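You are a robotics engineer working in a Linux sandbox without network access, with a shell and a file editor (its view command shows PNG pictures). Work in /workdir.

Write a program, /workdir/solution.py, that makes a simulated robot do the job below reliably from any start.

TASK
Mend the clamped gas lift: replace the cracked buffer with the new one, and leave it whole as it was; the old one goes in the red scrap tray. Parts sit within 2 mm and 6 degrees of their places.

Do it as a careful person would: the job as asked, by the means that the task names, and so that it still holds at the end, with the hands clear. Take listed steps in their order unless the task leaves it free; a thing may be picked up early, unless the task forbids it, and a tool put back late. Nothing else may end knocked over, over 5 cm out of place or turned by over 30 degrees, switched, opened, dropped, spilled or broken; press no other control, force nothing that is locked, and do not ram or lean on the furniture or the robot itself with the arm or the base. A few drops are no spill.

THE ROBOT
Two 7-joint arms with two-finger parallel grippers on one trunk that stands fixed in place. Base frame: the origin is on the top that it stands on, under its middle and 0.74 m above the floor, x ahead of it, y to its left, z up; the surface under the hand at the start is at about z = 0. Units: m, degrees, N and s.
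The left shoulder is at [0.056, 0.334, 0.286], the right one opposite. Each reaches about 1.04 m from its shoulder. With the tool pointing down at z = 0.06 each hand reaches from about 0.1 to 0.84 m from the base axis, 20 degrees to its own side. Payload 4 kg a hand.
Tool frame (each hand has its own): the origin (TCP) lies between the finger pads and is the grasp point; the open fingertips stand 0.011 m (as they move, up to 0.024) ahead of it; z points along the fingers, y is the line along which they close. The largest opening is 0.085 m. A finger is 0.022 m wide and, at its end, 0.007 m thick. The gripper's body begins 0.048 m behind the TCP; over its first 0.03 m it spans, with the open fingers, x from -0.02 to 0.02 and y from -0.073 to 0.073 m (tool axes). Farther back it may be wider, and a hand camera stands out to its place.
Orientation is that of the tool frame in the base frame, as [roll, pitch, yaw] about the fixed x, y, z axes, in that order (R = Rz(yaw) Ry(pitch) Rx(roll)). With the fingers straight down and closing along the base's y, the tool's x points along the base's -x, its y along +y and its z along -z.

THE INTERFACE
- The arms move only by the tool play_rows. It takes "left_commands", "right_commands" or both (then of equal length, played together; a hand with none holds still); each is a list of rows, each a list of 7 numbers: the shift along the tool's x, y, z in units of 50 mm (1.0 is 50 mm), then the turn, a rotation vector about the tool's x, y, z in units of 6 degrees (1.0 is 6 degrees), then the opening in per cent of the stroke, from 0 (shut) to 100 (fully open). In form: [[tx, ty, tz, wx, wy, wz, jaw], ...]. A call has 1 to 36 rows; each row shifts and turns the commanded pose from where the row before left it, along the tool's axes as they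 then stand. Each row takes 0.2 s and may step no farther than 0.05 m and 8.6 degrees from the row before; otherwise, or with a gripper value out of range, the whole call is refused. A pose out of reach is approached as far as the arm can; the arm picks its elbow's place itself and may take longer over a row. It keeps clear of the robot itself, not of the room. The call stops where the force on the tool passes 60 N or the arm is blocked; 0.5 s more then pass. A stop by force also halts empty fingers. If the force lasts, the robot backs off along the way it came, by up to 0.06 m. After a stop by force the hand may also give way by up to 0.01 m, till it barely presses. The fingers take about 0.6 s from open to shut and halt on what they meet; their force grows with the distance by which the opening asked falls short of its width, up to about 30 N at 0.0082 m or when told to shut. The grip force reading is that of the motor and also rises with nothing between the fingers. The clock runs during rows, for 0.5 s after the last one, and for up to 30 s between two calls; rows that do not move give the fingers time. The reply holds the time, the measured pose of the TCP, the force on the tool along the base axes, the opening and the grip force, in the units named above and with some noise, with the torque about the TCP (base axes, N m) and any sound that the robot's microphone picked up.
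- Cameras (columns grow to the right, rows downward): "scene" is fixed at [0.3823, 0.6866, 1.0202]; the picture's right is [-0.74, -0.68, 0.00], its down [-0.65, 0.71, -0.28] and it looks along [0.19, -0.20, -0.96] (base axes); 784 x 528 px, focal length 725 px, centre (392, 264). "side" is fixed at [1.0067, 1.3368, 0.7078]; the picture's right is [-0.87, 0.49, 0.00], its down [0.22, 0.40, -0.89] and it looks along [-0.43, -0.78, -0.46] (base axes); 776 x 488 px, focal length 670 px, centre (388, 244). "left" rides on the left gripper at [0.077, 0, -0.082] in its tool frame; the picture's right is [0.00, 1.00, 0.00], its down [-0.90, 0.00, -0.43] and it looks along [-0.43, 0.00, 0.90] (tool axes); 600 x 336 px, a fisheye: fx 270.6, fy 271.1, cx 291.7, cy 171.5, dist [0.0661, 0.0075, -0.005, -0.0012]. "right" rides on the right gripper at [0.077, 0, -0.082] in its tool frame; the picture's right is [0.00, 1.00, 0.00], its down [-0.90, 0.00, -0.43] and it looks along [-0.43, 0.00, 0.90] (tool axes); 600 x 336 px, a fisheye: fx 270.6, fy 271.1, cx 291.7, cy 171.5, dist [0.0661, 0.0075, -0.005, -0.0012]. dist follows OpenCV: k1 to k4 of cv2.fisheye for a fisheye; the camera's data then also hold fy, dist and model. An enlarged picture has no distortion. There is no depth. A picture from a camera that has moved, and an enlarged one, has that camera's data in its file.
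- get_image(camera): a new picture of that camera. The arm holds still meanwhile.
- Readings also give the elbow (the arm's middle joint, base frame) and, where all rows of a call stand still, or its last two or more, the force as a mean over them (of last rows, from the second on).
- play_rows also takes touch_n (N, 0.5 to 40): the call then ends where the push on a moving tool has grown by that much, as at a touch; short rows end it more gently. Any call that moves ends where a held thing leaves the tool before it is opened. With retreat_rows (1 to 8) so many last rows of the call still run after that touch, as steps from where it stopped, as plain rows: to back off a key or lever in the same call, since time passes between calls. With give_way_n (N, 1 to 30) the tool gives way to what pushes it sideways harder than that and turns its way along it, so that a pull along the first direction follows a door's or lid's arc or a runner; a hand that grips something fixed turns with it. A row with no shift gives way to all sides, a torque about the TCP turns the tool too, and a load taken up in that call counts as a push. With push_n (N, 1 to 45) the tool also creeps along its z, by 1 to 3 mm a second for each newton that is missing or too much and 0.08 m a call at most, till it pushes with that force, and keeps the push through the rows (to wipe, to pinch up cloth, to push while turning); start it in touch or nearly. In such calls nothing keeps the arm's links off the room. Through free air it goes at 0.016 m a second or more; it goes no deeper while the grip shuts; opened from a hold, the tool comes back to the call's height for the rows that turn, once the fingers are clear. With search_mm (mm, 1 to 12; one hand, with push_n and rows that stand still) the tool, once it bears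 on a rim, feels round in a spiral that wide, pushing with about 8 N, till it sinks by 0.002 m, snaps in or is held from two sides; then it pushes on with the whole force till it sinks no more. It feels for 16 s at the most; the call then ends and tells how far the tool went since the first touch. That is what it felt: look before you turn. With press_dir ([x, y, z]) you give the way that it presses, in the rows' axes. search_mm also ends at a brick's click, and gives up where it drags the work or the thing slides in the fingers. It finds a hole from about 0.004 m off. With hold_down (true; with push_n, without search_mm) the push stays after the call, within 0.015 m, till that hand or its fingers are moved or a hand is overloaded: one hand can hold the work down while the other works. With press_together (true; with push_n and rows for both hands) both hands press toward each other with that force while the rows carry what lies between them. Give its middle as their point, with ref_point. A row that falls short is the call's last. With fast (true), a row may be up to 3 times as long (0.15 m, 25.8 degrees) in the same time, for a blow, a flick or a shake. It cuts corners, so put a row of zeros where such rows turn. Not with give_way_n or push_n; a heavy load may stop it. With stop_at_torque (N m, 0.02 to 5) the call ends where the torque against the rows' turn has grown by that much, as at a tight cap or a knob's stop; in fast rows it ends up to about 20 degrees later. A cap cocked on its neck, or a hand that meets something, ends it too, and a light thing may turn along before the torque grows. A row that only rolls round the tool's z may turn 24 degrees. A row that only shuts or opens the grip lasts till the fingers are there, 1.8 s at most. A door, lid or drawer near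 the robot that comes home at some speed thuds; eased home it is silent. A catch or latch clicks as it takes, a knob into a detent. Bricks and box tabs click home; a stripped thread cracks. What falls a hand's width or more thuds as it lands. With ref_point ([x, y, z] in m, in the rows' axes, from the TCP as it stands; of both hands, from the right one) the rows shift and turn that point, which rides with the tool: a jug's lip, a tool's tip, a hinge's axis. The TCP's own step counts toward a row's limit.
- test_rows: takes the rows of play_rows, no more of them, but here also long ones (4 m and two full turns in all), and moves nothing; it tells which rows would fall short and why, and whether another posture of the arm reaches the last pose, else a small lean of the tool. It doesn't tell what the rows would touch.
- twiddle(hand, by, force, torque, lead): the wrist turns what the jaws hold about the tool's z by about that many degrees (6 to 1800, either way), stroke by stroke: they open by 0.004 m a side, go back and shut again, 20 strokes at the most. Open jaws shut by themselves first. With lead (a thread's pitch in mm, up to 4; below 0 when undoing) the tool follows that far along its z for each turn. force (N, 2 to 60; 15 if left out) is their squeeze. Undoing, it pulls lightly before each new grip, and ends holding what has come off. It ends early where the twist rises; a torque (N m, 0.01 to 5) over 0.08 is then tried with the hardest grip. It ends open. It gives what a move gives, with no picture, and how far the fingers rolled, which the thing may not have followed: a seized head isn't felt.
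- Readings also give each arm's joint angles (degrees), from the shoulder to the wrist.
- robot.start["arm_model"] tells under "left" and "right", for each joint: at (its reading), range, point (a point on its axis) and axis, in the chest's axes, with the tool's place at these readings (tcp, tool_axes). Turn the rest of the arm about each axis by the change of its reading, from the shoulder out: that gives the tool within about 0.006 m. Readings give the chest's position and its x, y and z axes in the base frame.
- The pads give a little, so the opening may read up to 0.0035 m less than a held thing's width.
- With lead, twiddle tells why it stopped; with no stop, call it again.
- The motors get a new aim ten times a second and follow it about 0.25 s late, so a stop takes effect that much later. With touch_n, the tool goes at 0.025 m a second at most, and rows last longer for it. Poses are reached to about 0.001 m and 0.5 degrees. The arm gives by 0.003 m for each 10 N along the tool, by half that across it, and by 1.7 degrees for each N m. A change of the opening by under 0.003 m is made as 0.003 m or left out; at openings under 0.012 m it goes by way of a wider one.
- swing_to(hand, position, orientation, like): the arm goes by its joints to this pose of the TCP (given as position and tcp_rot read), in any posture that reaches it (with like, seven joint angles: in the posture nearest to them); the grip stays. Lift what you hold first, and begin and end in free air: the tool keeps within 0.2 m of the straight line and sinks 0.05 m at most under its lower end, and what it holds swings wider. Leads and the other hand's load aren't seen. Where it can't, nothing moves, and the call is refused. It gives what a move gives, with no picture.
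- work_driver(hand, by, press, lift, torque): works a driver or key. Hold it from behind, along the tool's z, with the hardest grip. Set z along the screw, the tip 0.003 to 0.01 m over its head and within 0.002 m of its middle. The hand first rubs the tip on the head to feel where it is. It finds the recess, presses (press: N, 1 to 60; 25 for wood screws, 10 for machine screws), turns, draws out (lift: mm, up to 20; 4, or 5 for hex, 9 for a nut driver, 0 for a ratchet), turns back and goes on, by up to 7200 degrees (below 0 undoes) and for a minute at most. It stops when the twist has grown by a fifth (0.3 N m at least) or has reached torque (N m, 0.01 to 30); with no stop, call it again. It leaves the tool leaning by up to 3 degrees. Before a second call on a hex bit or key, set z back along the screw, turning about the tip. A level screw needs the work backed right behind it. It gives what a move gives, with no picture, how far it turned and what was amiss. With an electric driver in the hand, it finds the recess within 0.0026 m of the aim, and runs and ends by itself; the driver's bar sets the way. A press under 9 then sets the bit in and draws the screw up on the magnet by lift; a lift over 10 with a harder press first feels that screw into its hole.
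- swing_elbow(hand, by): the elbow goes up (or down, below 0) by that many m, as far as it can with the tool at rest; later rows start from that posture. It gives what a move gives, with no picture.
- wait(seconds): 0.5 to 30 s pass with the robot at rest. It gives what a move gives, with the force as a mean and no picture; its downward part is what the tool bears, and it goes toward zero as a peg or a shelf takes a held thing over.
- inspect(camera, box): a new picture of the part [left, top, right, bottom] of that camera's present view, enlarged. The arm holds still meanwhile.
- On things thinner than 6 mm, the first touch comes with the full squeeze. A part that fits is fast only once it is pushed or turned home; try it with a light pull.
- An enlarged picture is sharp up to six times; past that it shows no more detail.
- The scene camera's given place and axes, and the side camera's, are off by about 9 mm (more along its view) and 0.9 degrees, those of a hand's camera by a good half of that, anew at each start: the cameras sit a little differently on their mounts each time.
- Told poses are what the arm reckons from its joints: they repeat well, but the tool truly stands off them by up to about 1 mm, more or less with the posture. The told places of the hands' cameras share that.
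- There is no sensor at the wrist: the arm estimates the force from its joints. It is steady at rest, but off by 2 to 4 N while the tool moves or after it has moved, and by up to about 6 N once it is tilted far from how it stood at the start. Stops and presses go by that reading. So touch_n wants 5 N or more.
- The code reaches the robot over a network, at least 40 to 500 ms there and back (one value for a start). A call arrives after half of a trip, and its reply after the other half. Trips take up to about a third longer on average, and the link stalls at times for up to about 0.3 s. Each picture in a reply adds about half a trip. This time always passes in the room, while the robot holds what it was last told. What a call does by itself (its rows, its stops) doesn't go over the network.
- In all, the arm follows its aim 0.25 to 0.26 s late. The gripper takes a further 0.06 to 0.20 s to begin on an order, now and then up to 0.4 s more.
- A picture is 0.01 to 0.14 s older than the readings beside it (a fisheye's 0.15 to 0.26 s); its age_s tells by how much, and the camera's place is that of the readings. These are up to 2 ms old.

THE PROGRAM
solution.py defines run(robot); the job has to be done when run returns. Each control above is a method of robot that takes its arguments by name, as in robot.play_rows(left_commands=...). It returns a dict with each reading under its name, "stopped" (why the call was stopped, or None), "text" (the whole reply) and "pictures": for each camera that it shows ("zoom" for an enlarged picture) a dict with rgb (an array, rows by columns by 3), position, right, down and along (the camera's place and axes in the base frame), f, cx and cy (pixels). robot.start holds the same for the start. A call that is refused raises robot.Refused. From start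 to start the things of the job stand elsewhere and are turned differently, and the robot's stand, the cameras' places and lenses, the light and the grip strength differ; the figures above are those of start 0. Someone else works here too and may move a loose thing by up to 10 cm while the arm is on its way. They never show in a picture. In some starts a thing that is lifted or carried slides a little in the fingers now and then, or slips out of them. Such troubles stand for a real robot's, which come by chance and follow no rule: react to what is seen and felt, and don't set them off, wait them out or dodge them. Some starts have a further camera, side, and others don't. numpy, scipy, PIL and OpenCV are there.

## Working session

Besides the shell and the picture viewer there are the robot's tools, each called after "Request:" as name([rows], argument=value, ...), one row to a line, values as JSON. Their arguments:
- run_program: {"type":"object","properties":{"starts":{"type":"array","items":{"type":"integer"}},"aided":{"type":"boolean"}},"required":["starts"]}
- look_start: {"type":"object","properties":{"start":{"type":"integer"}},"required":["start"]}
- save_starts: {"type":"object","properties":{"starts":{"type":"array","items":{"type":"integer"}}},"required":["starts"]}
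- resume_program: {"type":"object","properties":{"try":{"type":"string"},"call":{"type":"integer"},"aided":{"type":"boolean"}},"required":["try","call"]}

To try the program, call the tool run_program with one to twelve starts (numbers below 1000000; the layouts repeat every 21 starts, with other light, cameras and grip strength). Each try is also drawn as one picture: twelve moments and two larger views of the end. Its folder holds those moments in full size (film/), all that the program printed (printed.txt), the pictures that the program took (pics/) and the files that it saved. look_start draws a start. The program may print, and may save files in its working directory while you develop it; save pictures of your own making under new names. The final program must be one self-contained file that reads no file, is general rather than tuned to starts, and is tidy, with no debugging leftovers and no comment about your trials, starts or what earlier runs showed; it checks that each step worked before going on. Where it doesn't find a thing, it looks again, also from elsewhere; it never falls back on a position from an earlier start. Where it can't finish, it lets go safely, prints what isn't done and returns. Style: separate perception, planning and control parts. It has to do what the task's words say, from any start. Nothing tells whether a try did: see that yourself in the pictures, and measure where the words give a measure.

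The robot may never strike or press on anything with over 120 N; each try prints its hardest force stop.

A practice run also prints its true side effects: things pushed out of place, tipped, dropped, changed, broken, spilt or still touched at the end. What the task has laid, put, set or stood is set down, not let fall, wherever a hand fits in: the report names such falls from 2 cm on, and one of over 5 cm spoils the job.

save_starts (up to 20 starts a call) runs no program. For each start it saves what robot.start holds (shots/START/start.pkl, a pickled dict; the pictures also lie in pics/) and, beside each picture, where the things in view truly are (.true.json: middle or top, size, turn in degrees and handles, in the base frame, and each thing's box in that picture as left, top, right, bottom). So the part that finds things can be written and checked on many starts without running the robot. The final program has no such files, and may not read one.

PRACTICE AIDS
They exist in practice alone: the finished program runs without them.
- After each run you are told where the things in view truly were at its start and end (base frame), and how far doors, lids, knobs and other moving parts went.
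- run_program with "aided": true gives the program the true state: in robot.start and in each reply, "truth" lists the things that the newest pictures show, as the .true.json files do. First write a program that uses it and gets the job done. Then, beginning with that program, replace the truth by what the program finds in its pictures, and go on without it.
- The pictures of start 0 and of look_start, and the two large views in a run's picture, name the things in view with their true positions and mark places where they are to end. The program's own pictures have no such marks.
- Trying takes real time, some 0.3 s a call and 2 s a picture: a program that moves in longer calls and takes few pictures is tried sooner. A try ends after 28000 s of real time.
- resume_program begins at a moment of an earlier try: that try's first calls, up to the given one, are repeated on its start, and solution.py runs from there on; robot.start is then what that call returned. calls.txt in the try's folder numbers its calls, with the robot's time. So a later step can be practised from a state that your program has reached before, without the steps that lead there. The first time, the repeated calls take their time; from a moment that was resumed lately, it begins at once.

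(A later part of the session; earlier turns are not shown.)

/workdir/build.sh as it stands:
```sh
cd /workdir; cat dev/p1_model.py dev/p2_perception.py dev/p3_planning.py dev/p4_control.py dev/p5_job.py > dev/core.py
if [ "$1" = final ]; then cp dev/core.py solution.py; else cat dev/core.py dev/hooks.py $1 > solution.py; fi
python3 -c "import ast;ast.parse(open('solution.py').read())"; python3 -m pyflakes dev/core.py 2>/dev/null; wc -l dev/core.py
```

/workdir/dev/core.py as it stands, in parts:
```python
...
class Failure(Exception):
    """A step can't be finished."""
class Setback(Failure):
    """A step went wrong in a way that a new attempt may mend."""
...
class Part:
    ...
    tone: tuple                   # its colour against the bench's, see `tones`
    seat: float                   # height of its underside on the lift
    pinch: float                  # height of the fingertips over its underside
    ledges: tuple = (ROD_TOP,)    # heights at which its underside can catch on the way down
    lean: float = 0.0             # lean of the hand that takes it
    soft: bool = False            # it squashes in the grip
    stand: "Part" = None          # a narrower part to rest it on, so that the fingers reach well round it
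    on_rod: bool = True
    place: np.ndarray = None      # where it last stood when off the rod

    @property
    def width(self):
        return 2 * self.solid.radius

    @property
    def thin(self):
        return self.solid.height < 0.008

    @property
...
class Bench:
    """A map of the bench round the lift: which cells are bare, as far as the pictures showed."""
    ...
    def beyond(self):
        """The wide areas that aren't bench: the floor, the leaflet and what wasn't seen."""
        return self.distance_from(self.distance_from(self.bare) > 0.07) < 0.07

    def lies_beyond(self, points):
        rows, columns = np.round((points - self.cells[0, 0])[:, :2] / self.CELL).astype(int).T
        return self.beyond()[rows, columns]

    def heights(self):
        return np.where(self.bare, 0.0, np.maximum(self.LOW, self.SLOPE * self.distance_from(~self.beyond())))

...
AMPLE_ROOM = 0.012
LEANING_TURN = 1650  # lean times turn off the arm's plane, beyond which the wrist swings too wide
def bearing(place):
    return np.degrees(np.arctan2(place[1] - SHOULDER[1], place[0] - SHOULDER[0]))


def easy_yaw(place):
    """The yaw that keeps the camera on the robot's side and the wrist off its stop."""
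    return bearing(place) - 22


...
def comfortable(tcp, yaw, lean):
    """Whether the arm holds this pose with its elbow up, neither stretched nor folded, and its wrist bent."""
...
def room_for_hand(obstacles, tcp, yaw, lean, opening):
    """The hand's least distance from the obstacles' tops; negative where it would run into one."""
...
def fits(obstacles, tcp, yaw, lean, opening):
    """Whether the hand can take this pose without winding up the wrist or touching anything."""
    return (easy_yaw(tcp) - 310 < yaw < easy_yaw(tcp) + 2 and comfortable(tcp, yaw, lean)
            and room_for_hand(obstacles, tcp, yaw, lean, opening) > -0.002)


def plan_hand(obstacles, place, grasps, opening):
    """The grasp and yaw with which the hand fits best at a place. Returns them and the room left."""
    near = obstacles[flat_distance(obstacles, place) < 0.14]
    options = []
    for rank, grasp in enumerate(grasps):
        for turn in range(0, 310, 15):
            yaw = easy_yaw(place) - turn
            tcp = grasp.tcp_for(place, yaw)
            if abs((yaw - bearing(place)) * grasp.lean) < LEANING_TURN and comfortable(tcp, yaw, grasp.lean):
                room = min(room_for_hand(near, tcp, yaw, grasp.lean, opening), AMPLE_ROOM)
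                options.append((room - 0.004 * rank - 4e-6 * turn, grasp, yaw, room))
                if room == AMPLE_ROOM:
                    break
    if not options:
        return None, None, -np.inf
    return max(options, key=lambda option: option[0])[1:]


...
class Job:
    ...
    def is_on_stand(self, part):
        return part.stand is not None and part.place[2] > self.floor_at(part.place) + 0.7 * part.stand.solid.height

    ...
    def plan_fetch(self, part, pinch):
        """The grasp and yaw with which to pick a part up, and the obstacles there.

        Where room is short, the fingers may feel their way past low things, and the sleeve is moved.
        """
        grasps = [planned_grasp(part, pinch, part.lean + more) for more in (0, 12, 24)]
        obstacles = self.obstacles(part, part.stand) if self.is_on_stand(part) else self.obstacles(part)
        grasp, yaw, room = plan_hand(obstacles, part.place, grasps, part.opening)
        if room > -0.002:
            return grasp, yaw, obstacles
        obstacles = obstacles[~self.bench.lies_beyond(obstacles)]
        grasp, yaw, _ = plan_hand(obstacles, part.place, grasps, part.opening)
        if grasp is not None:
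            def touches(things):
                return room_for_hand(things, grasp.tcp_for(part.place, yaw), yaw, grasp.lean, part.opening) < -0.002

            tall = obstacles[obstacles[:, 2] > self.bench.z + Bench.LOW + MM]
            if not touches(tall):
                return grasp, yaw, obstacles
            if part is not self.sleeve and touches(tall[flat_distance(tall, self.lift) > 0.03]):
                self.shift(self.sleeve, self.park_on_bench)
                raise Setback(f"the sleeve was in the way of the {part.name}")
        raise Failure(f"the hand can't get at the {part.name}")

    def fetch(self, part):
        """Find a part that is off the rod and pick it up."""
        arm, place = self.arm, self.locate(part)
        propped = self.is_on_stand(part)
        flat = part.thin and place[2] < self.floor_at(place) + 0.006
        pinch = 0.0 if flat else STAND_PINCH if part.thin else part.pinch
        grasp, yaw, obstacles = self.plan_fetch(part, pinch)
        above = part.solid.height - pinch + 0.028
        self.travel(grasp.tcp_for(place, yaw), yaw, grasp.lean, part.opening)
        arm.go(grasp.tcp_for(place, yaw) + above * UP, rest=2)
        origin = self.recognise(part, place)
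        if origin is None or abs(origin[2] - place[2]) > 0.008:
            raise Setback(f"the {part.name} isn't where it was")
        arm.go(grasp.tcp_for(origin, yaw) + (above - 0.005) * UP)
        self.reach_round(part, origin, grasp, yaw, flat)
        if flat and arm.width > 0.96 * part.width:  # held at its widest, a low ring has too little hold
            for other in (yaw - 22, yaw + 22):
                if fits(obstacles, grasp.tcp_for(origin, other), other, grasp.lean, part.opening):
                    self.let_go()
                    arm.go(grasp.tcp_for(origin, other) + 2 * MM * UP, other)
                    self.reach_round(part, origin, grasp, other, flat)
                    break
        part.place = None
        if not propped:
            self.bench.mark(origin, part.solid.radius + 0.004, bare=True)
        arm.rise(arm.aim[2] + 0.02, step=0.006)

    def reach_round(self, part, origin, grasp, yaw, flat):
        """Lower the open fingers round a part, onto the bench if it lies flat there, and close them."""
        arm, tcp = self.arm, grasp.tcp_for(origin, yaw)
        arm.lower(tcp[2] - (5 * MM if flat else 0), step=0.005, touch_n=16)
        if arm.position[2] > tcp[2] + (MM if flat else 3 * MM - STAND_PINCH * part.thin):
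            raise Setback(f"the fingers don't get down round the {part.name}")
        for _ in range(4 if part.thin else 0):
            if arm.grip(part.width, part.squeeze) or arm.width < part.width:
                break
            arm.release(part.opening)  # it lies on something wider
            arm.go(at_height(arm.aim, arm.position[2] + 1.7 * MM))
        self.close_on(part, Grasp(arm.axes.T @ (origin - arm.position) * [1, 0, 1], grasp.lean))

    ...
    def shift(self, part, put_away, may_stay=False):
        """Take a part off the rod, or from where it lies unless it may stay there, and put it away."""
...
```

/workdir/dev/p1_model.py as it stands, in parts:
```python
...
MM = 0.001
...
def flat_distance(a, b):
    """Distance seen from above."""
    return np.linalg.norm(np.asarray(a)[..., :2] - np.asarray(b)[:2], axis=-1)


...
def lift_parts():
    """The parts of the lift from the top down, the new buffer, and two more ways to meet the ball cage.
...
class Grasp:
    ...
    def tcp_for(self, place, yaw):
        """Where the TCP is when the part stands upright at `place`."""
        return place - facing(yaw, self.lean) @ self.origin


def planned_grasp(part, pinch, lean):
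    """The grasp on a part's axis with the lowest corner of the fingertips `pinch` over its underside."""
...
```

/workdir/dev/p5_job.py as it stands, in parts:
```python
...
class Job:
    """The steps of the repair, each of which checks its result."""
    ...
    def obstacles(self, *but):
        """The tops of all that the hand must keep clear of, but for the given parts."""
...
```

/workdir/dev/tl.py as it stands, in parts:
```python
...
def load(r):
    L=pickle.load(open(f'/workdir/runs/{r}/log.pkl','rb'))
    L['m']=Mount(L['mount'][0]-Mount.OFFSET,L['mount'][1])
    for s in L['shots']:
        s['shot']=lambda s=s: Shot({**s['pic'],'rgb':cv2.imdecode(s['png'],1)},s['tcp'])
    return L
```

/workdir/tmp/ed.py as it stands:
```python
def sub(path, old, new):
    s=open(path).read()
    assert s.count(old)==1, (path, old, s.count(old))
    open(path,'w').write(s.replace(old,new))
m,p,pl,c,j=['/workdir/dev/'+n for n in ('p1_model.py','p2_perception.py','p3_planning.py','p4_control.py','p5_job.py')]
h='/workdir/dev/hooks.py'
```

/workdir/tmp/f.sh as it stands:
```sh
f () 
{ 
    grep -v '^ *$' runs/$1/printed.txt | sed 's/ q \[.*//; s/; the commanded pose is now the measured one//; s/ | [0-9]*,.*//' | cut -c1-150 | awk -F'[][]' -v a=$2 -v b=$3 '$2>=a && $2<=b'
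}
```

```bash
cd /workdir; ls runs | tail -14; ls runs/060_start112; . tmp/f.sh; f 060_start112 255 330; cat dev/tl.py; cat dev/t7.py
```

```text
059_start6
059_start8
060_start100
060_start101
060_start102
060_start103
060_start105
060_start106
060_start107
060_start108
060_start109
060_start110
060_start111
060_start112
calls.txt
film
film.png
log.pkl
pics
printed.txt
solution.py
[255]   seen copper washer [476.  344.   19.5] -> [476.5 344.5  19.5] [0.27, 0.68] [0.66, -0.68, -0.64] | yaw -21 lean 0 room 12
[258] grip copper washer w 27.6 ask 23.2 g 21.6 z 38.6 settle 
[262]   grasp [ 0.2 -0.  19.1] -> [ 0.2  0.  19.4] lean 0.0->0.0 score 0.68 w 27.6
[266]   ledge True -3.2 F [-1.3, -3.2, 0.9] settle [ 0.1 -0.   0.3]/2
[267]   seated dz [-0.2  0.1 -0.2] F [-2.4, -1.0, 5.0]
[271]   seat copper washer ok [0.  0.6] 0.64;
[274]   seen cap [611.3 403.8   0.2] -> [610.2 404.7   0.2] [0.67] [0.95, -0.18, -0.9] | yaw -21 lean 0 room 12
[277]   seen cap [610.2 404.7   0.2] -> [610.2 404.8   0.2] [0.63] [0.95, -0.18, -0.77] | yaw -15 lean 0 room 12
[281] SETBACK in close_on : the fingers didn't close on the cap p [610.2 405.   28.8] aim [610.2 404.8  28.6] w 0.0281
[281] RECOVER cap
[285]   seen cap [610.2 404.7   0.2] -> None [0.02, 0.03] [-0.01, 0.0, -0.05] | yaw -15 lean 0 room 12
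[286]   seen cap [668.  436.3   0.2] -> [670.  436.1   0.2] [0.65] [0.9, -0.17, -0.76]
[289]   seen cap [670.  436.1   0.2] -> [670.1 436.    0.2] [0.68] [0.98, -0.21, -0.9] | yaw -15 lean 0 room 12
import pickle,sys,glob; sys.path.insert(0,'/workdir/dev')
from core import *
np.set_printoptions(suppress=True,linewidth=200,precision=3)
def load(r):
    L=pickle.load(open(f'/workdir/runs/{r}/log.pkl','rb'))
    L['m']=Mount(L['mount'][0]-Mount.OFFSET,L['mount'][1])
    for s in L['shots']:
        s['shot']=lambda s=s: Shot({**s['pic'],'rgb':cv2.imdecode(s['png'],1)},s['tcp'])
    return L
from tl import *
ims=[]
for a in sys.argv[1:]:
    r,ns=a.split(':'); ns=[int(n) for n in ns.split(',')]
    L=load(r)
    for s in L['shots']:
        if s['n'] in ns:
            im=s['shot']().picture['rgb']; im=cv2.resize(im,(400,400),interpolation=cv2.INTER_AREA)[...,::-1].copy(); cv2.putText(im,'%s %d w%.1f'%(r,s['n'],s['w']*1000),(3,14),0,0.5,(255,255,255)); ims.append(im)
            print(r,s['n'],s['why'][-2:],'tcp',(s['tcp']*1e3).round(1),[(t['name'][:8],(np.array(t['centre'])*1e3).round(1).tolist(),t.get('yaw'),t.get('tilt')) for t in s['truth'] or [] if ('race' in t['name'] or 'cage' in t['name']) and t['centre'][2]>0.1])
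while len(ims)%4: ims.append(ims[0]*0)
cv2.imwrite('/workdir/tmp/a.png',np.vstack([np.hstack(ims[i:i+4]) for i in range(0,len(ims),4)]))
```

```bash
cd /workdir/dev; cat > t20.py <<'E'
from tl import *
L=load(sys.argv[1])
b=Bench(L['lift']); b.bare=L['bare']
print(L['lift'])
ims=[]
ns=[int(n) for n in sys.argv[2].split(',')]
for s in L['shots']:
    if s['n'] in ns:
        im=s['shot']().picture['rgb'][...,::-1]; im=cv2.resize(im,(int(im.shape[1]*450/im.shape[0]),450)); ims.append(im); print(s['n'],s['why'])
h=b.heights(); im=np.dstack([(b.bare*200).astype(np.uint8),np.clip(h*3000,0,255).astype(np.uint8),(b.beyond()*120).astype(np.uint8)])
ims.append(cv2.resize(im[::-1,::-1],(450,450),interpolation=cv2.INTER_NEAREST))
cv2.imwrite('/workdir/tmp/a.png',np.hstack(ims))
E
python3 t20.py 060_start112 284,288; cat ../runs/060_start112/calls.txt | sed -n 272,292p | cut -c1-160
```

```text
[0.708 0.508 0.   ]
284 ['fetch', 'locate', 'search_poses', 'survey']
288 ['fetch', 'locate', 'search_poses', 'survey']
272 458.7 s play_rows
273 459.0 s get_image
274 459.5 s inspect
275 461.1 s play_rows
276 463.2 s play_rows
277 463.5 s inspect
278 464.7 s play_rows
279 467.1 s play_rows
280 469.6 s play_rows
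281 471.3 s play_rows
282 474.5 s play_rows
283 475.9 s play_rows
284 476.2 s get_image
285 476.7 s inspect
286 477.4 s inspect
287 479.2 s play_rows
288 479.5 s get_image
289 479.9 s inspect
290 482.4 s play_rows
```

View /workdir/tmp/a.png

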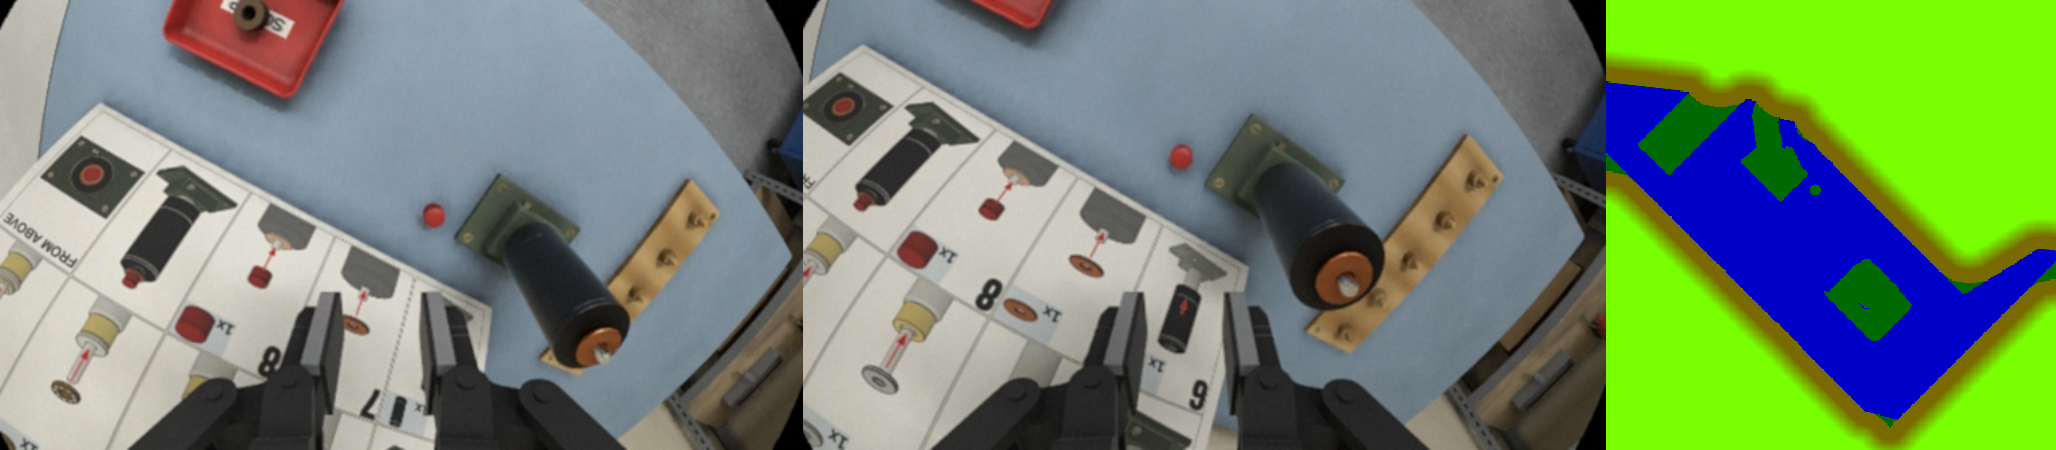

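```bash
cd /workdir/dev; cat > t21.py <<'E'
from tl import *
L=load('060_start112')
class R: pass
j=Job.__new__(Job); j.parts=lift_parts()
(j.cap,j.washer,j.sleeve,*_)=j.parts
j.lift=L['lift']; j.bench=b=Bench(j.lift); b.bare=L['bare']; j.tray=None
j.cap.place=np.array([.6701,.436,0.0002])
ob=j.obstacles(j.cap); part=j.cap
near=ob[flat_distance(ob,part.place)<0.14]
bey=b.lies_beyond(near); tall=near[:,2]>b.z+Bench.LOW+MM
lift=flat_distance(near,j.lift)<0.03
print(bearing(part.place),easy_yaw(part.place))
for lean in (0,12,24,36):
  g=planned_grasp(part,part.pinch,lean)
  for turn in range(0,310,15):
    yaw=easy_yaw(part.place)-turn; tcp=g.tcp_for(part.place,yaw)
    ok=abs((yaw-bearing(part.place))*lean)<LEANING_TURN, comfortable(tcp,yaw,lean)
    print(lean,int(yaw),ok,*['%s %.0f'%(n,1e3*room_for_hand(near[s],tcp,yaw,lean,part.opening)) for n,s in (('beyond',bey),('lift',lift),('low',~bey&~tall))])
E
python3 t21.py; cat ../shots/0/pics/*scene.true.json 2>/dev/null | head -c 2500
```

```text
9.430546703709904 -12.569453296290096
0 -12 (np.True_, np.True_) beyond 12 lift -14 low -2
0 -27 (np.True_, np.True_) beyond 14 lift -16 low -4
0 -42 (np.True_, np.True_) beyond 20 lift -13 low -3
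0 -57 (np.True_, np.True_) beyond 15 lift -4 low -3
0 -72 (np.True_, np.True_) beyond 12 lift -2 low -3
0 -87 (np.True_, np.True_) beyond 11 lift -17 low 1
0 -102 (np.True_, np.True_) beyond 10 lift -17 low 8
0 -117 (np.True_, np.True_) beyond 9 lift -17 low 11
0 -132 (np.True_, np.True_) beyond 10 lift -17 low 12
0 -147 (np.True_, np.True_) beyond 10 lift -17 low 9
0 -162 (np.True_, np.True_) beyond 10 lift -3 low 4
0 -177 (np.True_, np.True_) beyond 10 lift -3 low -1
0 -192 (np.True_, np.True_) beyond 5 lift -14 low -2
0 -207 (np.True_, np.True_) beyond 2 lift -16 low -4
0 -222 (np.True_, np.True_) beyond 5 lift -13 low -3
0 -237 (np.True_, np.True_) beyond 3 lift -4 low -3
0 -252 (np.True_, np.True_) beyond 3 lift -12 low -3
0 -267 (np.True_, np.True_) beyond 10 lift -22 low 1
0 -282 (np.True_, np.True_) beyond 10 lift -22 low 8
0 -297 (np.True_, np.True_) beyond 9 lift -17 low 11
0 -312 (np.True_, np.True_) beyond 10 lift -22 low 12
12 -12 (np.True_, np.True_) beyond 21 lift 8 low -2
12 -27 (np.True_, np.True_) beyond 30 lift -8 low -3
12 -42 (np.True_, np.True_) beyond 40 lift -18 low -3
12 -57 (np.True_, np.True_) beyond 33 lift -20 low -4
12 -72 (np.True_, np.True_) beyond 24 lift -17 low -3
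12 -87 (np.True_, np.True_) beyond 18 lift -20 low -1
12 -102 (np.True_, np.True_) beyond 16 lift -18 low 6
12 -117 (np.True_, np.True_) beyond 14 lift -17 low 7
12 -132 (np.False_, np.True_) beyond 9 lift -18 low 8
12 -147 (np.False_, np.True_) beyond 7 lift -20 low 7
12 -162 (np.False_, np.True_) beyond 7 lift -18 low 2
12 -177 (np.False_, np.True_) beyond -2 lift -19 low -1
12 -192 (np.False_, np.True_) beyond -9 lift -17 low -4
12 -207 (np.False_, np.True_) beyond -11 lift -8 low -4
12 -222 (np.False_, np.True_) beyond -11 lift 6 low -3
12 -237 (np.False_, np.True_) beyond -13 lift 0 low -3
12 -252 (np.False_, np.True_) beyond -10 lift -7 low -2
12 -267 (np.False_, np.True_) beyond -5 lift -4 low 3
12 -282 (np.False_, np.True_) beyond 6 lift 3 low 10
12 -297 (np.False_, np.True_) beyond 7 lift 5 low 15
12 -312 (np.False_, np.True_) beyond 8 lift 2 low 18
24 -12 (np.True_, np.True_) beyond 28 lift 9 low -1
24 -27 (np.True_, np.True_) beyond 36 lift 10 low -2
24 -42 (np.True_, np.True_) beyond 43 lift -1 low -3
24 -57 (np.True_, np.True_) beyond 39 lift -16 low -5
24 -72 (np.False_, np.True_) beyond 30 lift -20 low -5
24 -87 (np.False_, np.True_) beyond 24 lift -22 low -3
24 -102 (np.False_, np.True_) beyond 19 lift -22 low 2
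24 -117 (np.False_, np.True_) beyond 14 lift -22 low 2
24 -132 (np.False_, False) beyond 6 lift -22 low 2
24 -147 (np.False_, False) beyond 3 lift -22 low 2
24 -162 (np.False_, False) beyond -1 lift -20 low -1
24 -177 (np.False_, False) beyond -13 lift -16 low -3
24 -192 (np.False_, False) beyond -17 lift -1 low -5
24 -207 (np.False_, False) beyond -17 lift 10 low -5
24 -222 (np.False_, np.True_) beyond -17 lift 8 low -3
24 -237 (np.False_, np.True_) beyond -17 lift 6 low -3
24 -252 (np.False_, np.True_) beyond -17 lift 12 low -1
24 -267 (np.False_, np.True_) beyond -16 lift 22 low 4
24 -282 (np.False_, np.True_) beyond -6 lift 28 low 11
24 -297 (np.False_, np.True_) beyond 2 lift 31 low 17
24 -312 (np.False_, np.True_) beyond 5 lift 28 low 19
36 -12 (np.True_, np.False_) beyond 35 lift 19 low 1
36 -27 (np.True_, np.True_) beyond 38 lift 10 low -2
36 -42 (np.False_, np.True_) beyond 43 lift 1 low -2
36 -57 (np.False_, np.True_) beyond 40 lift -3 low -6
36 -72 (np.False_, np.True_) beyond 36 lift -12 low -7
36 -87 (np.False_, np.True_) beyond 30 lift -22 low -8
36 -102 (np.False_, np.True_) beyond 23 lift -22 low -13
36 -117 (np.False_, False) beyond 15 lift -22 low -13
36 -132 (np.False_, False) beyond 6 lift -22 low -13
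36 -147 (np.False_, False) beyond -8 lift -22 low -13
36 -162 (np.False_, False) beyond -13 lift -13 low -6
36 -177 (np.False_, False) beyond -17 lift -2 low -7
36 -192 (np.False_, False) beyond -17 lift 2 low -8
36 -207 (np.False_, False) beyond -17 lift 11 low -6
36 -222 (np.False_, False) beyond -13 lift 20 low -3
36 -237 (np.False_, np.True_) beyond -17 lift 26 low -0
36 -252 (np.False_, np.True_) beyond -17 lift 31 low 3
36 -267 (np.False_, np.True_) beyond -17 lift 34 low 10
36 -282 (np.False_, np.True_) beyond -17 lift 39 low 15
36 -297 (np.False_, np.True_) beyond -13 lift 43 low 19
36 -312 (np.False_, np.True_) beyond 3 lift 39 low 22
{"time_s": 0.0, "things": [{"name": "new buffer", "centre": [0.555, 0.419, 0.008], "size": [0.024, 0.024, 0.015], "yaw": 96.0, "tilt": 0, "foot_top_z": [0.0, 0.015], "box": [420, 241, 438, 259]}, {"name": "outer sleeve", "centre": [0.708, 0.508, 0.094], "size": [0.05, 0.05, 0.115], "yaw": -135.0, "tilt": 0, "foot_top_z": [0.037, 0.152], "box": [277, 171, 324, 235]}, {"name": "copper washer", "centre": [0.708, 0.508, 0.153], "size": [0.028, 0.028, 0.002], "yaw": -135.0, "tilt": 0, "foot_top_z": [0.152, 0.154], "box": [285, 176, 307, 197]}, {"name": "retaining cap", "centre": [0.708, 0.508, 0.163], "size": [0.018, 0.018, 0.014], "yaw": -135.0, "tilt": 0, "foot_top_z": [0.155, 0.17], "box": [287, 175, 303, 192]}, {"name": "scrap tray", "top": [0.606, 0.536, 0.004], "size": [0.106, 0.076], "yaw": -151.0}]}
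```

```bash
cd /workdir/tmp; cp -r ../dev dev_bak4; cat > e1.py <<'E'
from ed import *
sub(pl,'''def plan_hand(obstacles, place, grasps, opening):
    """The grasp and yaw with which the hand fits best at a place. Returns them and the room left."""
    near = obstacles[flat_distance(obstacles, place) < 0.14]
    options = []
    for rank, grasp in enumerate(grasps):
        for turn in range(0, 310, 15):
            yaw = easy_yaw(place) - turn
            tcp = grasp.tcp_for(place, yaw)
            if abs((yaw - bearing(place)) * grasp.lean) < LEANING_TURN and comfortable(tcp, yaw, grasp.lean):
                room = min(room_for_hand(near, tcp, yaw, grasp.lean, opening), AMPLE_ROOM)
                options.append((room - 0.004 * rank - 4e-6 * turn, grasp, yaw, room))
                if room == AMPLE_ROOM:
                    break
''','''def tall(obstacles):
    """Those obstacles that are known to stand high. The height of the others is only an upper bound."""
    return obstacles[obstacles[:, 2] > Bench.LOW + 0.005]


def plan_hand(obstacles, place, grasps, opening, spurned=()):
    """The grasp and yaw with which the hand fits best at a place. Returns them and the room left.

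    Earlier grasps are preferred, and yaws unlike those in `spurned`.
    """
    near = obstacles[flat_distance(obstacles, place) < 0.14]
    options = []
    for rank, grasp in enumerate(grasps):
        for turn in np.arange(0, 310, 7.5):
            yaw = easy_yaw(place) - turn
            pose = grasp.tcp_for(place, yaw), yaw, grasp.lean
            if abs((yaw - bearing(place)) * grasp.lean) < LEANING_TURN and comfortable(*pose):
                room = min(room_for_hand(near, *pose, opening), AMPLE_ROOM)
                clash = max(0.003 - room_for_hand(tall(near), *pose, opening), 0)
                alike = sum(abs((yaw - other + 90) % 180 - 90) < 25 for other in spurned)
                options.append((room - 4 * clash - 0.004 * rank - 0.006 * alike - 4e-6 * turn, grasp, yaw, room))
                if room == AMPLE_ROOM and not alike:
                    break
''')
sub(j,'''        grasps = [planned_grasp(part, pinch, part.lean + more) for more in (0, 12, 24)]
        obstacles = self.obstacles(part, part.stand) if self.is_on_stand(part) else self.obstacles(part)
        grasp, yaw, room = plan_hand(obstacles, part.place, grasps, part.opening)
        if room > -0.002:
            return grasp, yaw, obstacles
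        obstacles = obstacles[~self.bench.lies_beyond(obstacles)]
        grasp, yaw, _ = plan_hand(obstacles, part.place, grasps, part.opening)
        if grasp is not None:
            def touches(things):
                return room_for_hand(things, grasp.tcp_for(part.place, yaw), yaw, grasp.lean, part.opening) < -0.002

            tall = obstacles[obstacles[:, 2] > self.bench.z + Bench.LOW + MM]
            if not touches(tall):
                return grasp, yaw, obstacles
            if part is not self.sleeve and touches(tall[flat_distance(tall, self.lift) > 0.03]):
                self.shift(self.sleeve, self.park_on_bench)
                raise Setback(f"the sleeve was in the way of the {part.name}")
        raise Failure(f"the hand can't get at the {part.name}")
''','''        grasps = [planned_grasp(part, pinch, lean) for lean in np.arange(part.lean, 40, 12)]
        everything = self.obstacles(part, part.stand) if self.is_on_stand(part) else self.obstacles(part)
        for obstacles in (everything, everything[~self.bench.lies_beyond(everything)]):
            grasp, yaw, _ = plan_hand(obstacles, part.place, grasps, part.opening, part.barred_yaws)
            if grasp is not None and fits(tall(obstacles), grasp.tcp_for(part.place, yaw), yaw, grasp.lean, part.opening):
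                return grasp, yaw, obstacles
        if part is self.sleeve or self.sleeve.on_rod or flat_distance(part.place, self.sleeve.place) > 0.12:
            raise Failure(f"the hand can't get at the {part.name}")
        self.shift(self.sleeve, self.park_on_bench)
        raise Setback(f"the sleeve was in the way of the {part.name}")
''')
sub(j,'''            raise Setback(f"the fingers don't get down round the {part.name}")
''','''            part.barred_yaws += (yaw,)
            raise Setback(f"the fingers don't get down round the {part.name}")
''')
sub(j,'''        part.place = None
        if not propped:''','''        part.place, part.barred_yaws = None, ()
        if not propped:''')
sub(m,'''    place: np.ndarray = None      # where it last stood when off the rod
''','''    place: np.ndarray = None      # where it last stood when off the rod
    barred_yaws: tuple = ()       # yaws at which the fingers didn't get down round it there
''')
sub(pl,'''    return (easy_yaw(tcp) - 310 < yaw < easy_yaw(tcp) + 2 and comfortable''','''    return (easy_yaw(tcp) - 312 < yaw < easy_yaw(tcp) + 5 and comfortable''')
E
python3 e1.py; cd ..; sh build.sh; grep -n "fits(" dev/core.py; sed -i 's/^for lean in (0,12,24,36):/j.washer.place=None; j.sleeve.on_rod=True; print(j.plan_fetch(j.cap,0.004)[:2]); sys.exit()\nfor lean in (0,12,24,36):/' dev/t21.py; cd dev; time python3 t21.py
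```

```text
1539 dev/core.py
464:    def misfits(values, sights):
470:        return np.r_[misfits(values, sights).ravel() / (0.2 * MM), values[:3] / (5 * MM), values[3:6] / 0.008]
477:    worst = np.linalg.norm(misfits(unknown, sights), axis=1).max()
648:def fits(obstacles, tcp, yaw, lean, opening):
1297:            if grasp is not None and fits(tall(obstacles), grasp.tcp_for(part.place, yaw), yaw, grasp.lean, part.opening):
1321:                if fits(obstacles, grasp.tcp_for(origin, other), other, grasp.lean, part.opening):
9.430546703709904 -12.569453296290096
(Grasp(origin=array([0.005, 0.   , 0.03 ]), lean=np.float64(12.0)), np.float64(-12.569453296290096))
real	0m0.514s
user	0m0.574s
sys	0m0.105s
```

Request:
run_program(starts=[112,113,114,115,116,117,118,119,120,121,122,123], aided=true)

```text
start 112: the program ran to its end; ended at 522 s after 315 calls; force stops 0; side effects: none; picture: runs/061_start112/film.png
truly, at the start (base frame, m): new buffer middle [0.55, 0.52, 0.008], turned -170.0 degrees; outer sleeve middle [0.708, 0.508, 0.094], turned -135.0 degrees; copper washer middle [0.708, 0.508, 0.153], turned -135.0 degrees; retaining cap middle [0.708, 0.508, 0.163], turned -135.0 degrees; scrap tray top [0.475, 0.346, 0.004], turned -135.0 degrees; red scrap tray middle [0.475, 0.346, 0.013], turned -135.0 degrees; leaflet middle [0.701, 0.256, 0.133], turned -135.0 degrees
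truly, at the end (base frame, m): new buffer middle [0.708, 0.508, 0.123], turned -174.0 degrees; outer sleeve middle [0.709, 0.509, 0.094], turned -136.0 degrees; copper washer middle [0.708, 0.508, 0.153], turned -120.0 degrees; retaining cap middle [0.708, 0.508, 0.163], turned -121.0 degrees; cracked buffer middle [0.476, 0.344, 0.012], turned -148.0 degrees; scrap tray top [0.475, 0.346, 0.004], turned -135.0 degrees; red scrap tray middle [0.475, 0.346, 0.013], turned -135.0 degrees; leaflet middle [0.701, 0.256, 0.133], turned -135.0 degrees

start 113: the program ran to its end; ended at 440 s after 302 calls; force stops 0; side effects: none; picture: runs/061_start113/film.png
truly, at the start (base frame, m): new buffer middle [0.604, 0.38, 0.008], turned 131.0 degrees; outer sleeve middle [0.708, 0.508, 0.094], turned -135.0 degrees; copper washer middle [0.708, 0.508, 0.153], turned -135.0 degrees; retaining cap middle [0.708, 0.508, 0.163], turned -135.0 degrees; scrap tray top [0.513, 0.479, 0.004], turned 55.0 degrees; red scrap tray middle [0.513, 0.479, 0.013], turned 55.0 degrees
truly, at the end (base frame, m): new buffer middle [0.708, 0.508, 0.123], turned -165.0 degrees; outer sleeve middle [0.709, 0.508, 0.094], turned -136.0 degrees; copper washer middle [0.708, 0.508, 0.153], turned -120.0 degrees; retaining cap middle [0.708, 0.508, 0.163], turned 180.0 degrees; cracked buffer middle [0.516, 0.479, 0.012], turned -147.0 degrees; scrap tray top [0.514, 0.479, 0.004], turned 55.0 degrees; red scrap tray middle [0.514, 0.479, 0.013], turned 55.0 degrees; leaflet middle [0.744, 0.269, 0.133], turned -134.0 degrees

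start 114: the program ran to its end; ended at 454 s after 303 calls; force stops 0; side effects: none; picture: runs/061_start114/film.png
truly, at the start (base frame, m): new buffer middle [0.656, 0.594, 0.008], turned 96.0 degrees; outer sleeve middle [0.708, 0.508, 0.094], turned -135.0 degrees; copper washer middle [0.708, 0.508, 0.153], turned -135.0 degrees; retaining cap middle [0.708, 0.508, 0.163], turned -135.0 degrees; scrap tray top [0.475, 0.346, 0.004], turned -135.0 degrees; red scrap tray middle [0.475, 0.346, 0.013], turned -135.0 degrees
truly, at the end (base frame, m): new buffer middle [0.708, 0.508, 0.123], turned 97.0 degrees; outer sleeve middle [0.707, 0.509, 0.094], turned -135.0 degrees; copper washer middle [0.708, 0.509, 0.153], turned 37.0 degrees; retaining cap middle [0.708, 0.508, 0.163], turned -120.0 degrees; cracked buffer middle [0.475, 0.344, 0.012], turned -149.0 degrees; scrap tray top [0.475, 0.346, 0.004], turned -135.0 degrees; red scrap tray middle [0.475, 0.346, 0.013], turned -135.0 degrees; leaflet middle [0.741, 0.304, 0.133], turned -138.0 degrees

start 115: the program ran to its end; ended at 471 s after 301 calls; force stops 0; side effects: none; picture: runs/061_start115/film.png
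truly, at the start (base frame, m): new buffer middle [0.497, 0.318, 0.008], turned -171.0 degrees; outer sleeve middle [0.708, 0.508, 0.094], turned -135.0 degrees; copper washer middle [0.708, 0.508, 0.153], turned -135.0 degrees; retaining cap middle [0.708, 0.508, 0.163], turned -135.0 degrees; scrap tray top [0.599, 0.531, 0.004], turned 158.0 degrees
truly, at the end (base frame, m): new buffer middle [0.708, 0.508, 0.123], turned -154.0 degrees; outer sleeve middle [0.708, 0.508, 0.094], turned -142.0 degrees; copper washer middle [0.708, 0.508, 0.153], turned -120.0 degrees; retaining cap middle [0.708, 0.508, 0.163], turned -121.0 degrees; cracked buffer middle [0.6, 0.53, 0.012], turned 140.0 degrees; scrap tray top [0.599, 0.532, 0.004], turned 158.0 degrees; red scrap tray middle [0.599, 0.532, 0.013], turned 158.0 degrees; leaflet middle [0.677, 0.219, 0.133], turned -131.0 degrees

start 116: the program ran to its end; ended at 149 s after 71 calls; force stops 0; side effects: gl tube is still touched; picture: runs/061_start116/film.png
truly, at the start (base frame, m): new buffer middle [0.564, 0.376, 0.008], turned -147.0 degrees; outer sleeve middle [0.708, 0.508, 0.094], turned -135.0 degrees; copper washer middle [0.708, 0.508, 0.153], turned -135.0 degrees; retaining cap middle [0.708, 0.508, 0.163], turned -135.0 degrees; scrap tray top [0.61, 0.57, 0.004], turned -170.0 degrees; red scrap tray middle [0.61, 0.57, 0.013], turned -170.0 degrees; leaflet middle [0.725, 0.28, 0.133], turned -131.0 degrees
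truly, at the end (base frame, m): new buffer middle [0.564, 0.376, 0.008], turned -147.0 degrees; bearing race middle [0.708, 0.508, 0.133], turned -135.0 degrees; bearing race middle [0.708, 0.508, 0.141], turned -135.0 degrees; outer sleeve middle [0.708, 0.509, 0.219], turned -136.0 degrees; copper washer middle [0.564, 0.376, 0.016], turned -144.0 degrees; retaining cap middle [0.592, 0.429, 0.007], turned -178.0 degrees; cracked buffer middle [0.708, 0.508, 0.123], turned -135.0 degrees; scrap tray top [0.61, 0.57, 0.004], turned -170.0 degrees; red scrap tray middle [0.61, 0.57, 0.013], turned -170.0 degrees; leaflet middle [0.725, 0.28, 0.133], turned -131.0 degrees

start 117: the program ran to its end; ended at 523 s after 309 calls; force stops 0; side effects: none; picture: runs/061_start117/film.png
truly, at the start (base frame, m): new buffer middle [0.583, 0.404, 0.008], turned 111.0 degrees; outer sleeve middle [0.708, 0.508, 0.094], turned -135.0 degrees; copper washer middle [0.708, 0.508, 0.153], turned -135.0 degrees; retaining cap middle [0.708, 0.508, 0.163], turned -135.0 degrees; scrap tray top [0.475, 0.346, 0.004], turned -135.0 degrees; red scrap tray middle [0.475, 0.346, 0.013], turned -135.0 degrees
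truly, at the end (base frame, m): new buffer middle [0.708, 0.508, 0.123], turned -162.0 degrees; outer sleeve middle [0.708, 0.508, 0.094], turned -141.0 degrees; copper washer middle [0.708, 0.509, 0.153], turned -36.0 degrees; retaining cap middle [0.708, 0.508, 0.163], turned 141.0 degrees; cracked buffer middle [0.476, 0.345, 0.012], turned -163.0 degrees; scrap tray top [0.475, 0.346, 0.004], turned -135.0 degrees; red scrap tray middle [0.475, 0.346, 0.013], turned -135.0 degrees; leaflet middle [0.724, 0.295, 0.133], turned -137.0 degrees

start 118: the program ran to its end; ended at 536 s after 334 calls; force stops 0; side effects: none; picture: runs/061_start118/film.png
truly, at the start (base frame, m): new buffer middle [0.544, 0.426, 0.008], turned -91.0 degrees; outer sleeve middle [0.708, 0.508, 0.094], turned -135.0 degrees; copper washer middle [0.708, 0.508, 0.153], turned -135.0 degrees; retaining cap middle [0.708, 0.508, 0.163], turned -135.0 degrees; scrap tray top [0.475, 0.346, 0.004], turned -135.0 degrees; red scrap tray middle [0.475, 0.346, 0.013], turned -135.0 degrees
truly, at the end (base frame, m): new buffer middle [0.708, 0.509, 0.123], turned 42.0 degrees; outer sleeve middle [0.708, 0.508, 0.094], turned -136.0 degrees; copper washer middle [0.708, 0.508, 0.153], turned -87.0 degrees; retaining cap middle [0.708, 0.508, 0.163], turned -120.0 degrees; cracked buffer middle [0.476, 0.344, 0.012], turned -142.0 degrees; scrap tray top [0.474, 0.345, 0.004], turned -135.0 degrees; red scrap tray middle [0.474, 0.345, 0.013], turned -135.0 degrees; leaflet middle [0.71, 0.249, 0.133], turned -131.0 degrees

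start 119: the program ran to its end; ended at 418 s after 393 calls; force stops 0; side effects: gl cage on the floor; picture: runs/061_start119/film.png
truly, at the start (base frame, m): new buffer middle [0.59, 0.47, 0.008], turned -155.0 degrees; outer sleeve middle [0.708, 0.508, 0.094], turned -135.0 degrees; copper washer middle [0.708, 0.508, 0.153], turned -135.0 degrees; retaining cap middle [0.708, 0.508, 0.163], turned -135.0 degrees; scrap tray top [0.475, 0.346, 0.004], turned -135.0 degrees; red scrap tray middle [0.475, 0.346, 0.013], turned -135.0 degrees
truly, at the end (base frame, m): new buffer middle [0.708, 0.508, 0.123], turned -155.0 degrees; bearing race middle [0.633, 0.599, 0.111], turned -126.0 degrees; ball cage middle [-0.64, 1.482, -0.73], turned 146.0 degrees; bearing race middle [0.617, 0.393, 0.016], turned -143.0 degrees; outer sleeve middle [0.615, 0.59, 0.058], turned -126.0 degrees; copper washer middle [0.476, 0.344, 0.02], turned -171.0 degrees; retaining cap middle [0.618, 0.393, 0.007], turned -130.0 degrees; cracked buffer middle [0.476, 0.344, 0.012], turned -164.0 degrees; scrap tray top [0.475, 0.346, 0.004], turned -135.0 degrees; red scrap tray middle [0.475, 0.346, 0.013], turned -135.0 degrees; leaflet middle [0.746, 0.279, 0.133], turned -135.0 degrees

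start 120: the program ran to its end; ended at 506 s after 298 calls; force stops 0; side effects: none; picture: runs/061_start120/film.png
truly, at the start (base frame, m): new buffer middle [0.494, 0.481, 0.008], turned -172.0 degrees; outer sleeve middle [0.708, 0.508, 0.094], turned -135.0 degrees; copper washer middle [0.708, 0.508, 0.153], turned -135.0 degrees; retaining cap middle [0.708, 0.508, 0.163], turned -135.0 degrees; scrap tray top [0.581, 0.409, 0.004], turned -68.0 degrees
truly, at the end (base frame, m): new buffer middle [0.708, 0.509, 0.123], turned -175.0 degrees; outer sleeve middle [0.708, 0.508, 0.094], turned -136.0 degrees; copper washer middle [0.708, 0.509, 0.153], turned -134.0 degrees; retaining cap middle [0.708, 0.508, 0.163], turned 142.0 degrees; cracked buffer middle [0.583, 0.409, 0.012], turned 90.0 degrees; scrap tray top [0.582, 0.408, 0.004], turned -68.0 degrees; red scrap tray middle [0.582, 0.408, 0.013], turned -68.0 degrees; leaflet middle [0.73, 0.265, 0.133], turned -137.0 degrees

start 121: the program ran to its end; ended at 519 s after 310 calls; force stops 0; side effects: none; picture: runs/061_start121/film.png
truly, at the start (base frame, m): new buffer middle [0.615, 0.599, 0.008], turned -61.0 degrees; outer sleeve middle [0.673, 0.473, 0.094], turned -135.0 degrees; copper washer middle [0.673, 0.473, 0.153], turned -135.0 degrees; retaining cap middle [0.673, 0.473, 0.163], turned -135.0 degrees; scrap tray top [0.504, 0.351, 0.004], turned 63.0 degrees; red scrap tray middle [0.504, 0.351, 0.013], turned 63.0 degrees; leaflet middle [0.659, 0.225, 0.133], turned -130.0 degrees
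truly, at the end (base frame, m): new buffer middle [0.672, 0.473, 0.123], turned -76.0 degrees; outer sleeve middle [0.673, 0.473, 0.094], turned -136.0 degrees; copper washer middle [0.672, 0.473, 0.153], turned 111.0 degrees; retaining cap middle [0.673, 0.473, 0.163], turned 141.0 degrees; cracked buffer middle [0.503, 0.352, 0.012], turned 64.0 degrees; scrap tray top [0.504, 0.351, 0.004], turned 63.0 degrees; red scrap tray middle [0.504, 0.351, 0.013], turned 63.0 degrees; leaflet middle [0.659, 0.225, 0.133], turned -130.0 degrees

start 122: the program ran to its end; ended at 510 s after 318 calls; force stops 0; side effects: none; picture: runs/061_start122/film.png
truly, at the start (base frame, m): new buffer middle [0.592, 0.596, 0.008], turned 101.0 degrees; outer sleeve middle [0.708, 0.508, 0.094], turned -135.0 degrees; copper washer middle [0.708, 0.508, 0.153], turned -135.0 degrees; retaining cap middle [0.708, 0.508, 0.163], turned -135.0 degrees; scrap tray top [0.594, 0.376, 0.004], turned -130.0 degrees
truly, at the end (base frame, m): new buffer middle [0.708, 0.508, 0.123], turned -173.0 degrees; outer sleeve middle [0.708, 0.508, 0.094], turned -136.0 degrees; copper washer middle [0.708, 0.509, 0.153], turned 14.0 degrees; retaining cap middle [0.708, 0.508, 0.163], turned 142.0 degrees; cracked buffer middle [0.594, 0.375, 0.012], turned -150.0 degrees; scrap tray top [0.594, 0.376, 0.004], turned -130.0 degrees; red scrap tray middle [0.594, 0.376, 0.013], turned -130.0 degrees; leaflet middle [0.756, 0.289, 0.133], turned -132.0 degrees

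start 123: the program ran to its end; ended at 464 s after 315 calls; force stops 0; side effects: none; picture: runs/061_start123/film.png
truly, at the start (base frame, m): new buffer middle [0.661, 0.393, 0.008], turned -88.0 degrees; outer sleeve middle [0.708, 0.508, 0.094], turned -135.0 degrees; copper washer middle [0.708, 0.508, 0.153], turned -135.0 degrees; retaining cap middle [0.708, 0.508, 0.163], turned -135.0 degrees; scrap tray top [0.549, 0.509, 0.004], turned 153.0 degrees; red scrap tray middle [0.549, 0.509, 0.013], turned 153.0 degrees
truly, at the end (base frame, m): new buffer middle [0.708, 0.508, 0.123], turned -83.0 degrees; outer sleeve middle [0.709, 0.508, 0.094], turned -136.0 degrees; copper washer middle [0.708, 0.508, 0.153], turned -142.0 degrees; retaining cap middle [0.708, 0.508, 0.163], turned -121.0 degrees; cracked buffer middle [0.55, 0.509, 0.012], turned 153.0 degrees; scrap tray top [0.549, 0.509, 0.004], turned 153.0 degrees; red scrap tray middle [0.549, 0.509, 0.013], turned 153.0 degrees; leaflet middle [0.76, 0.288, 0.133], turned -135.0 degrees
```

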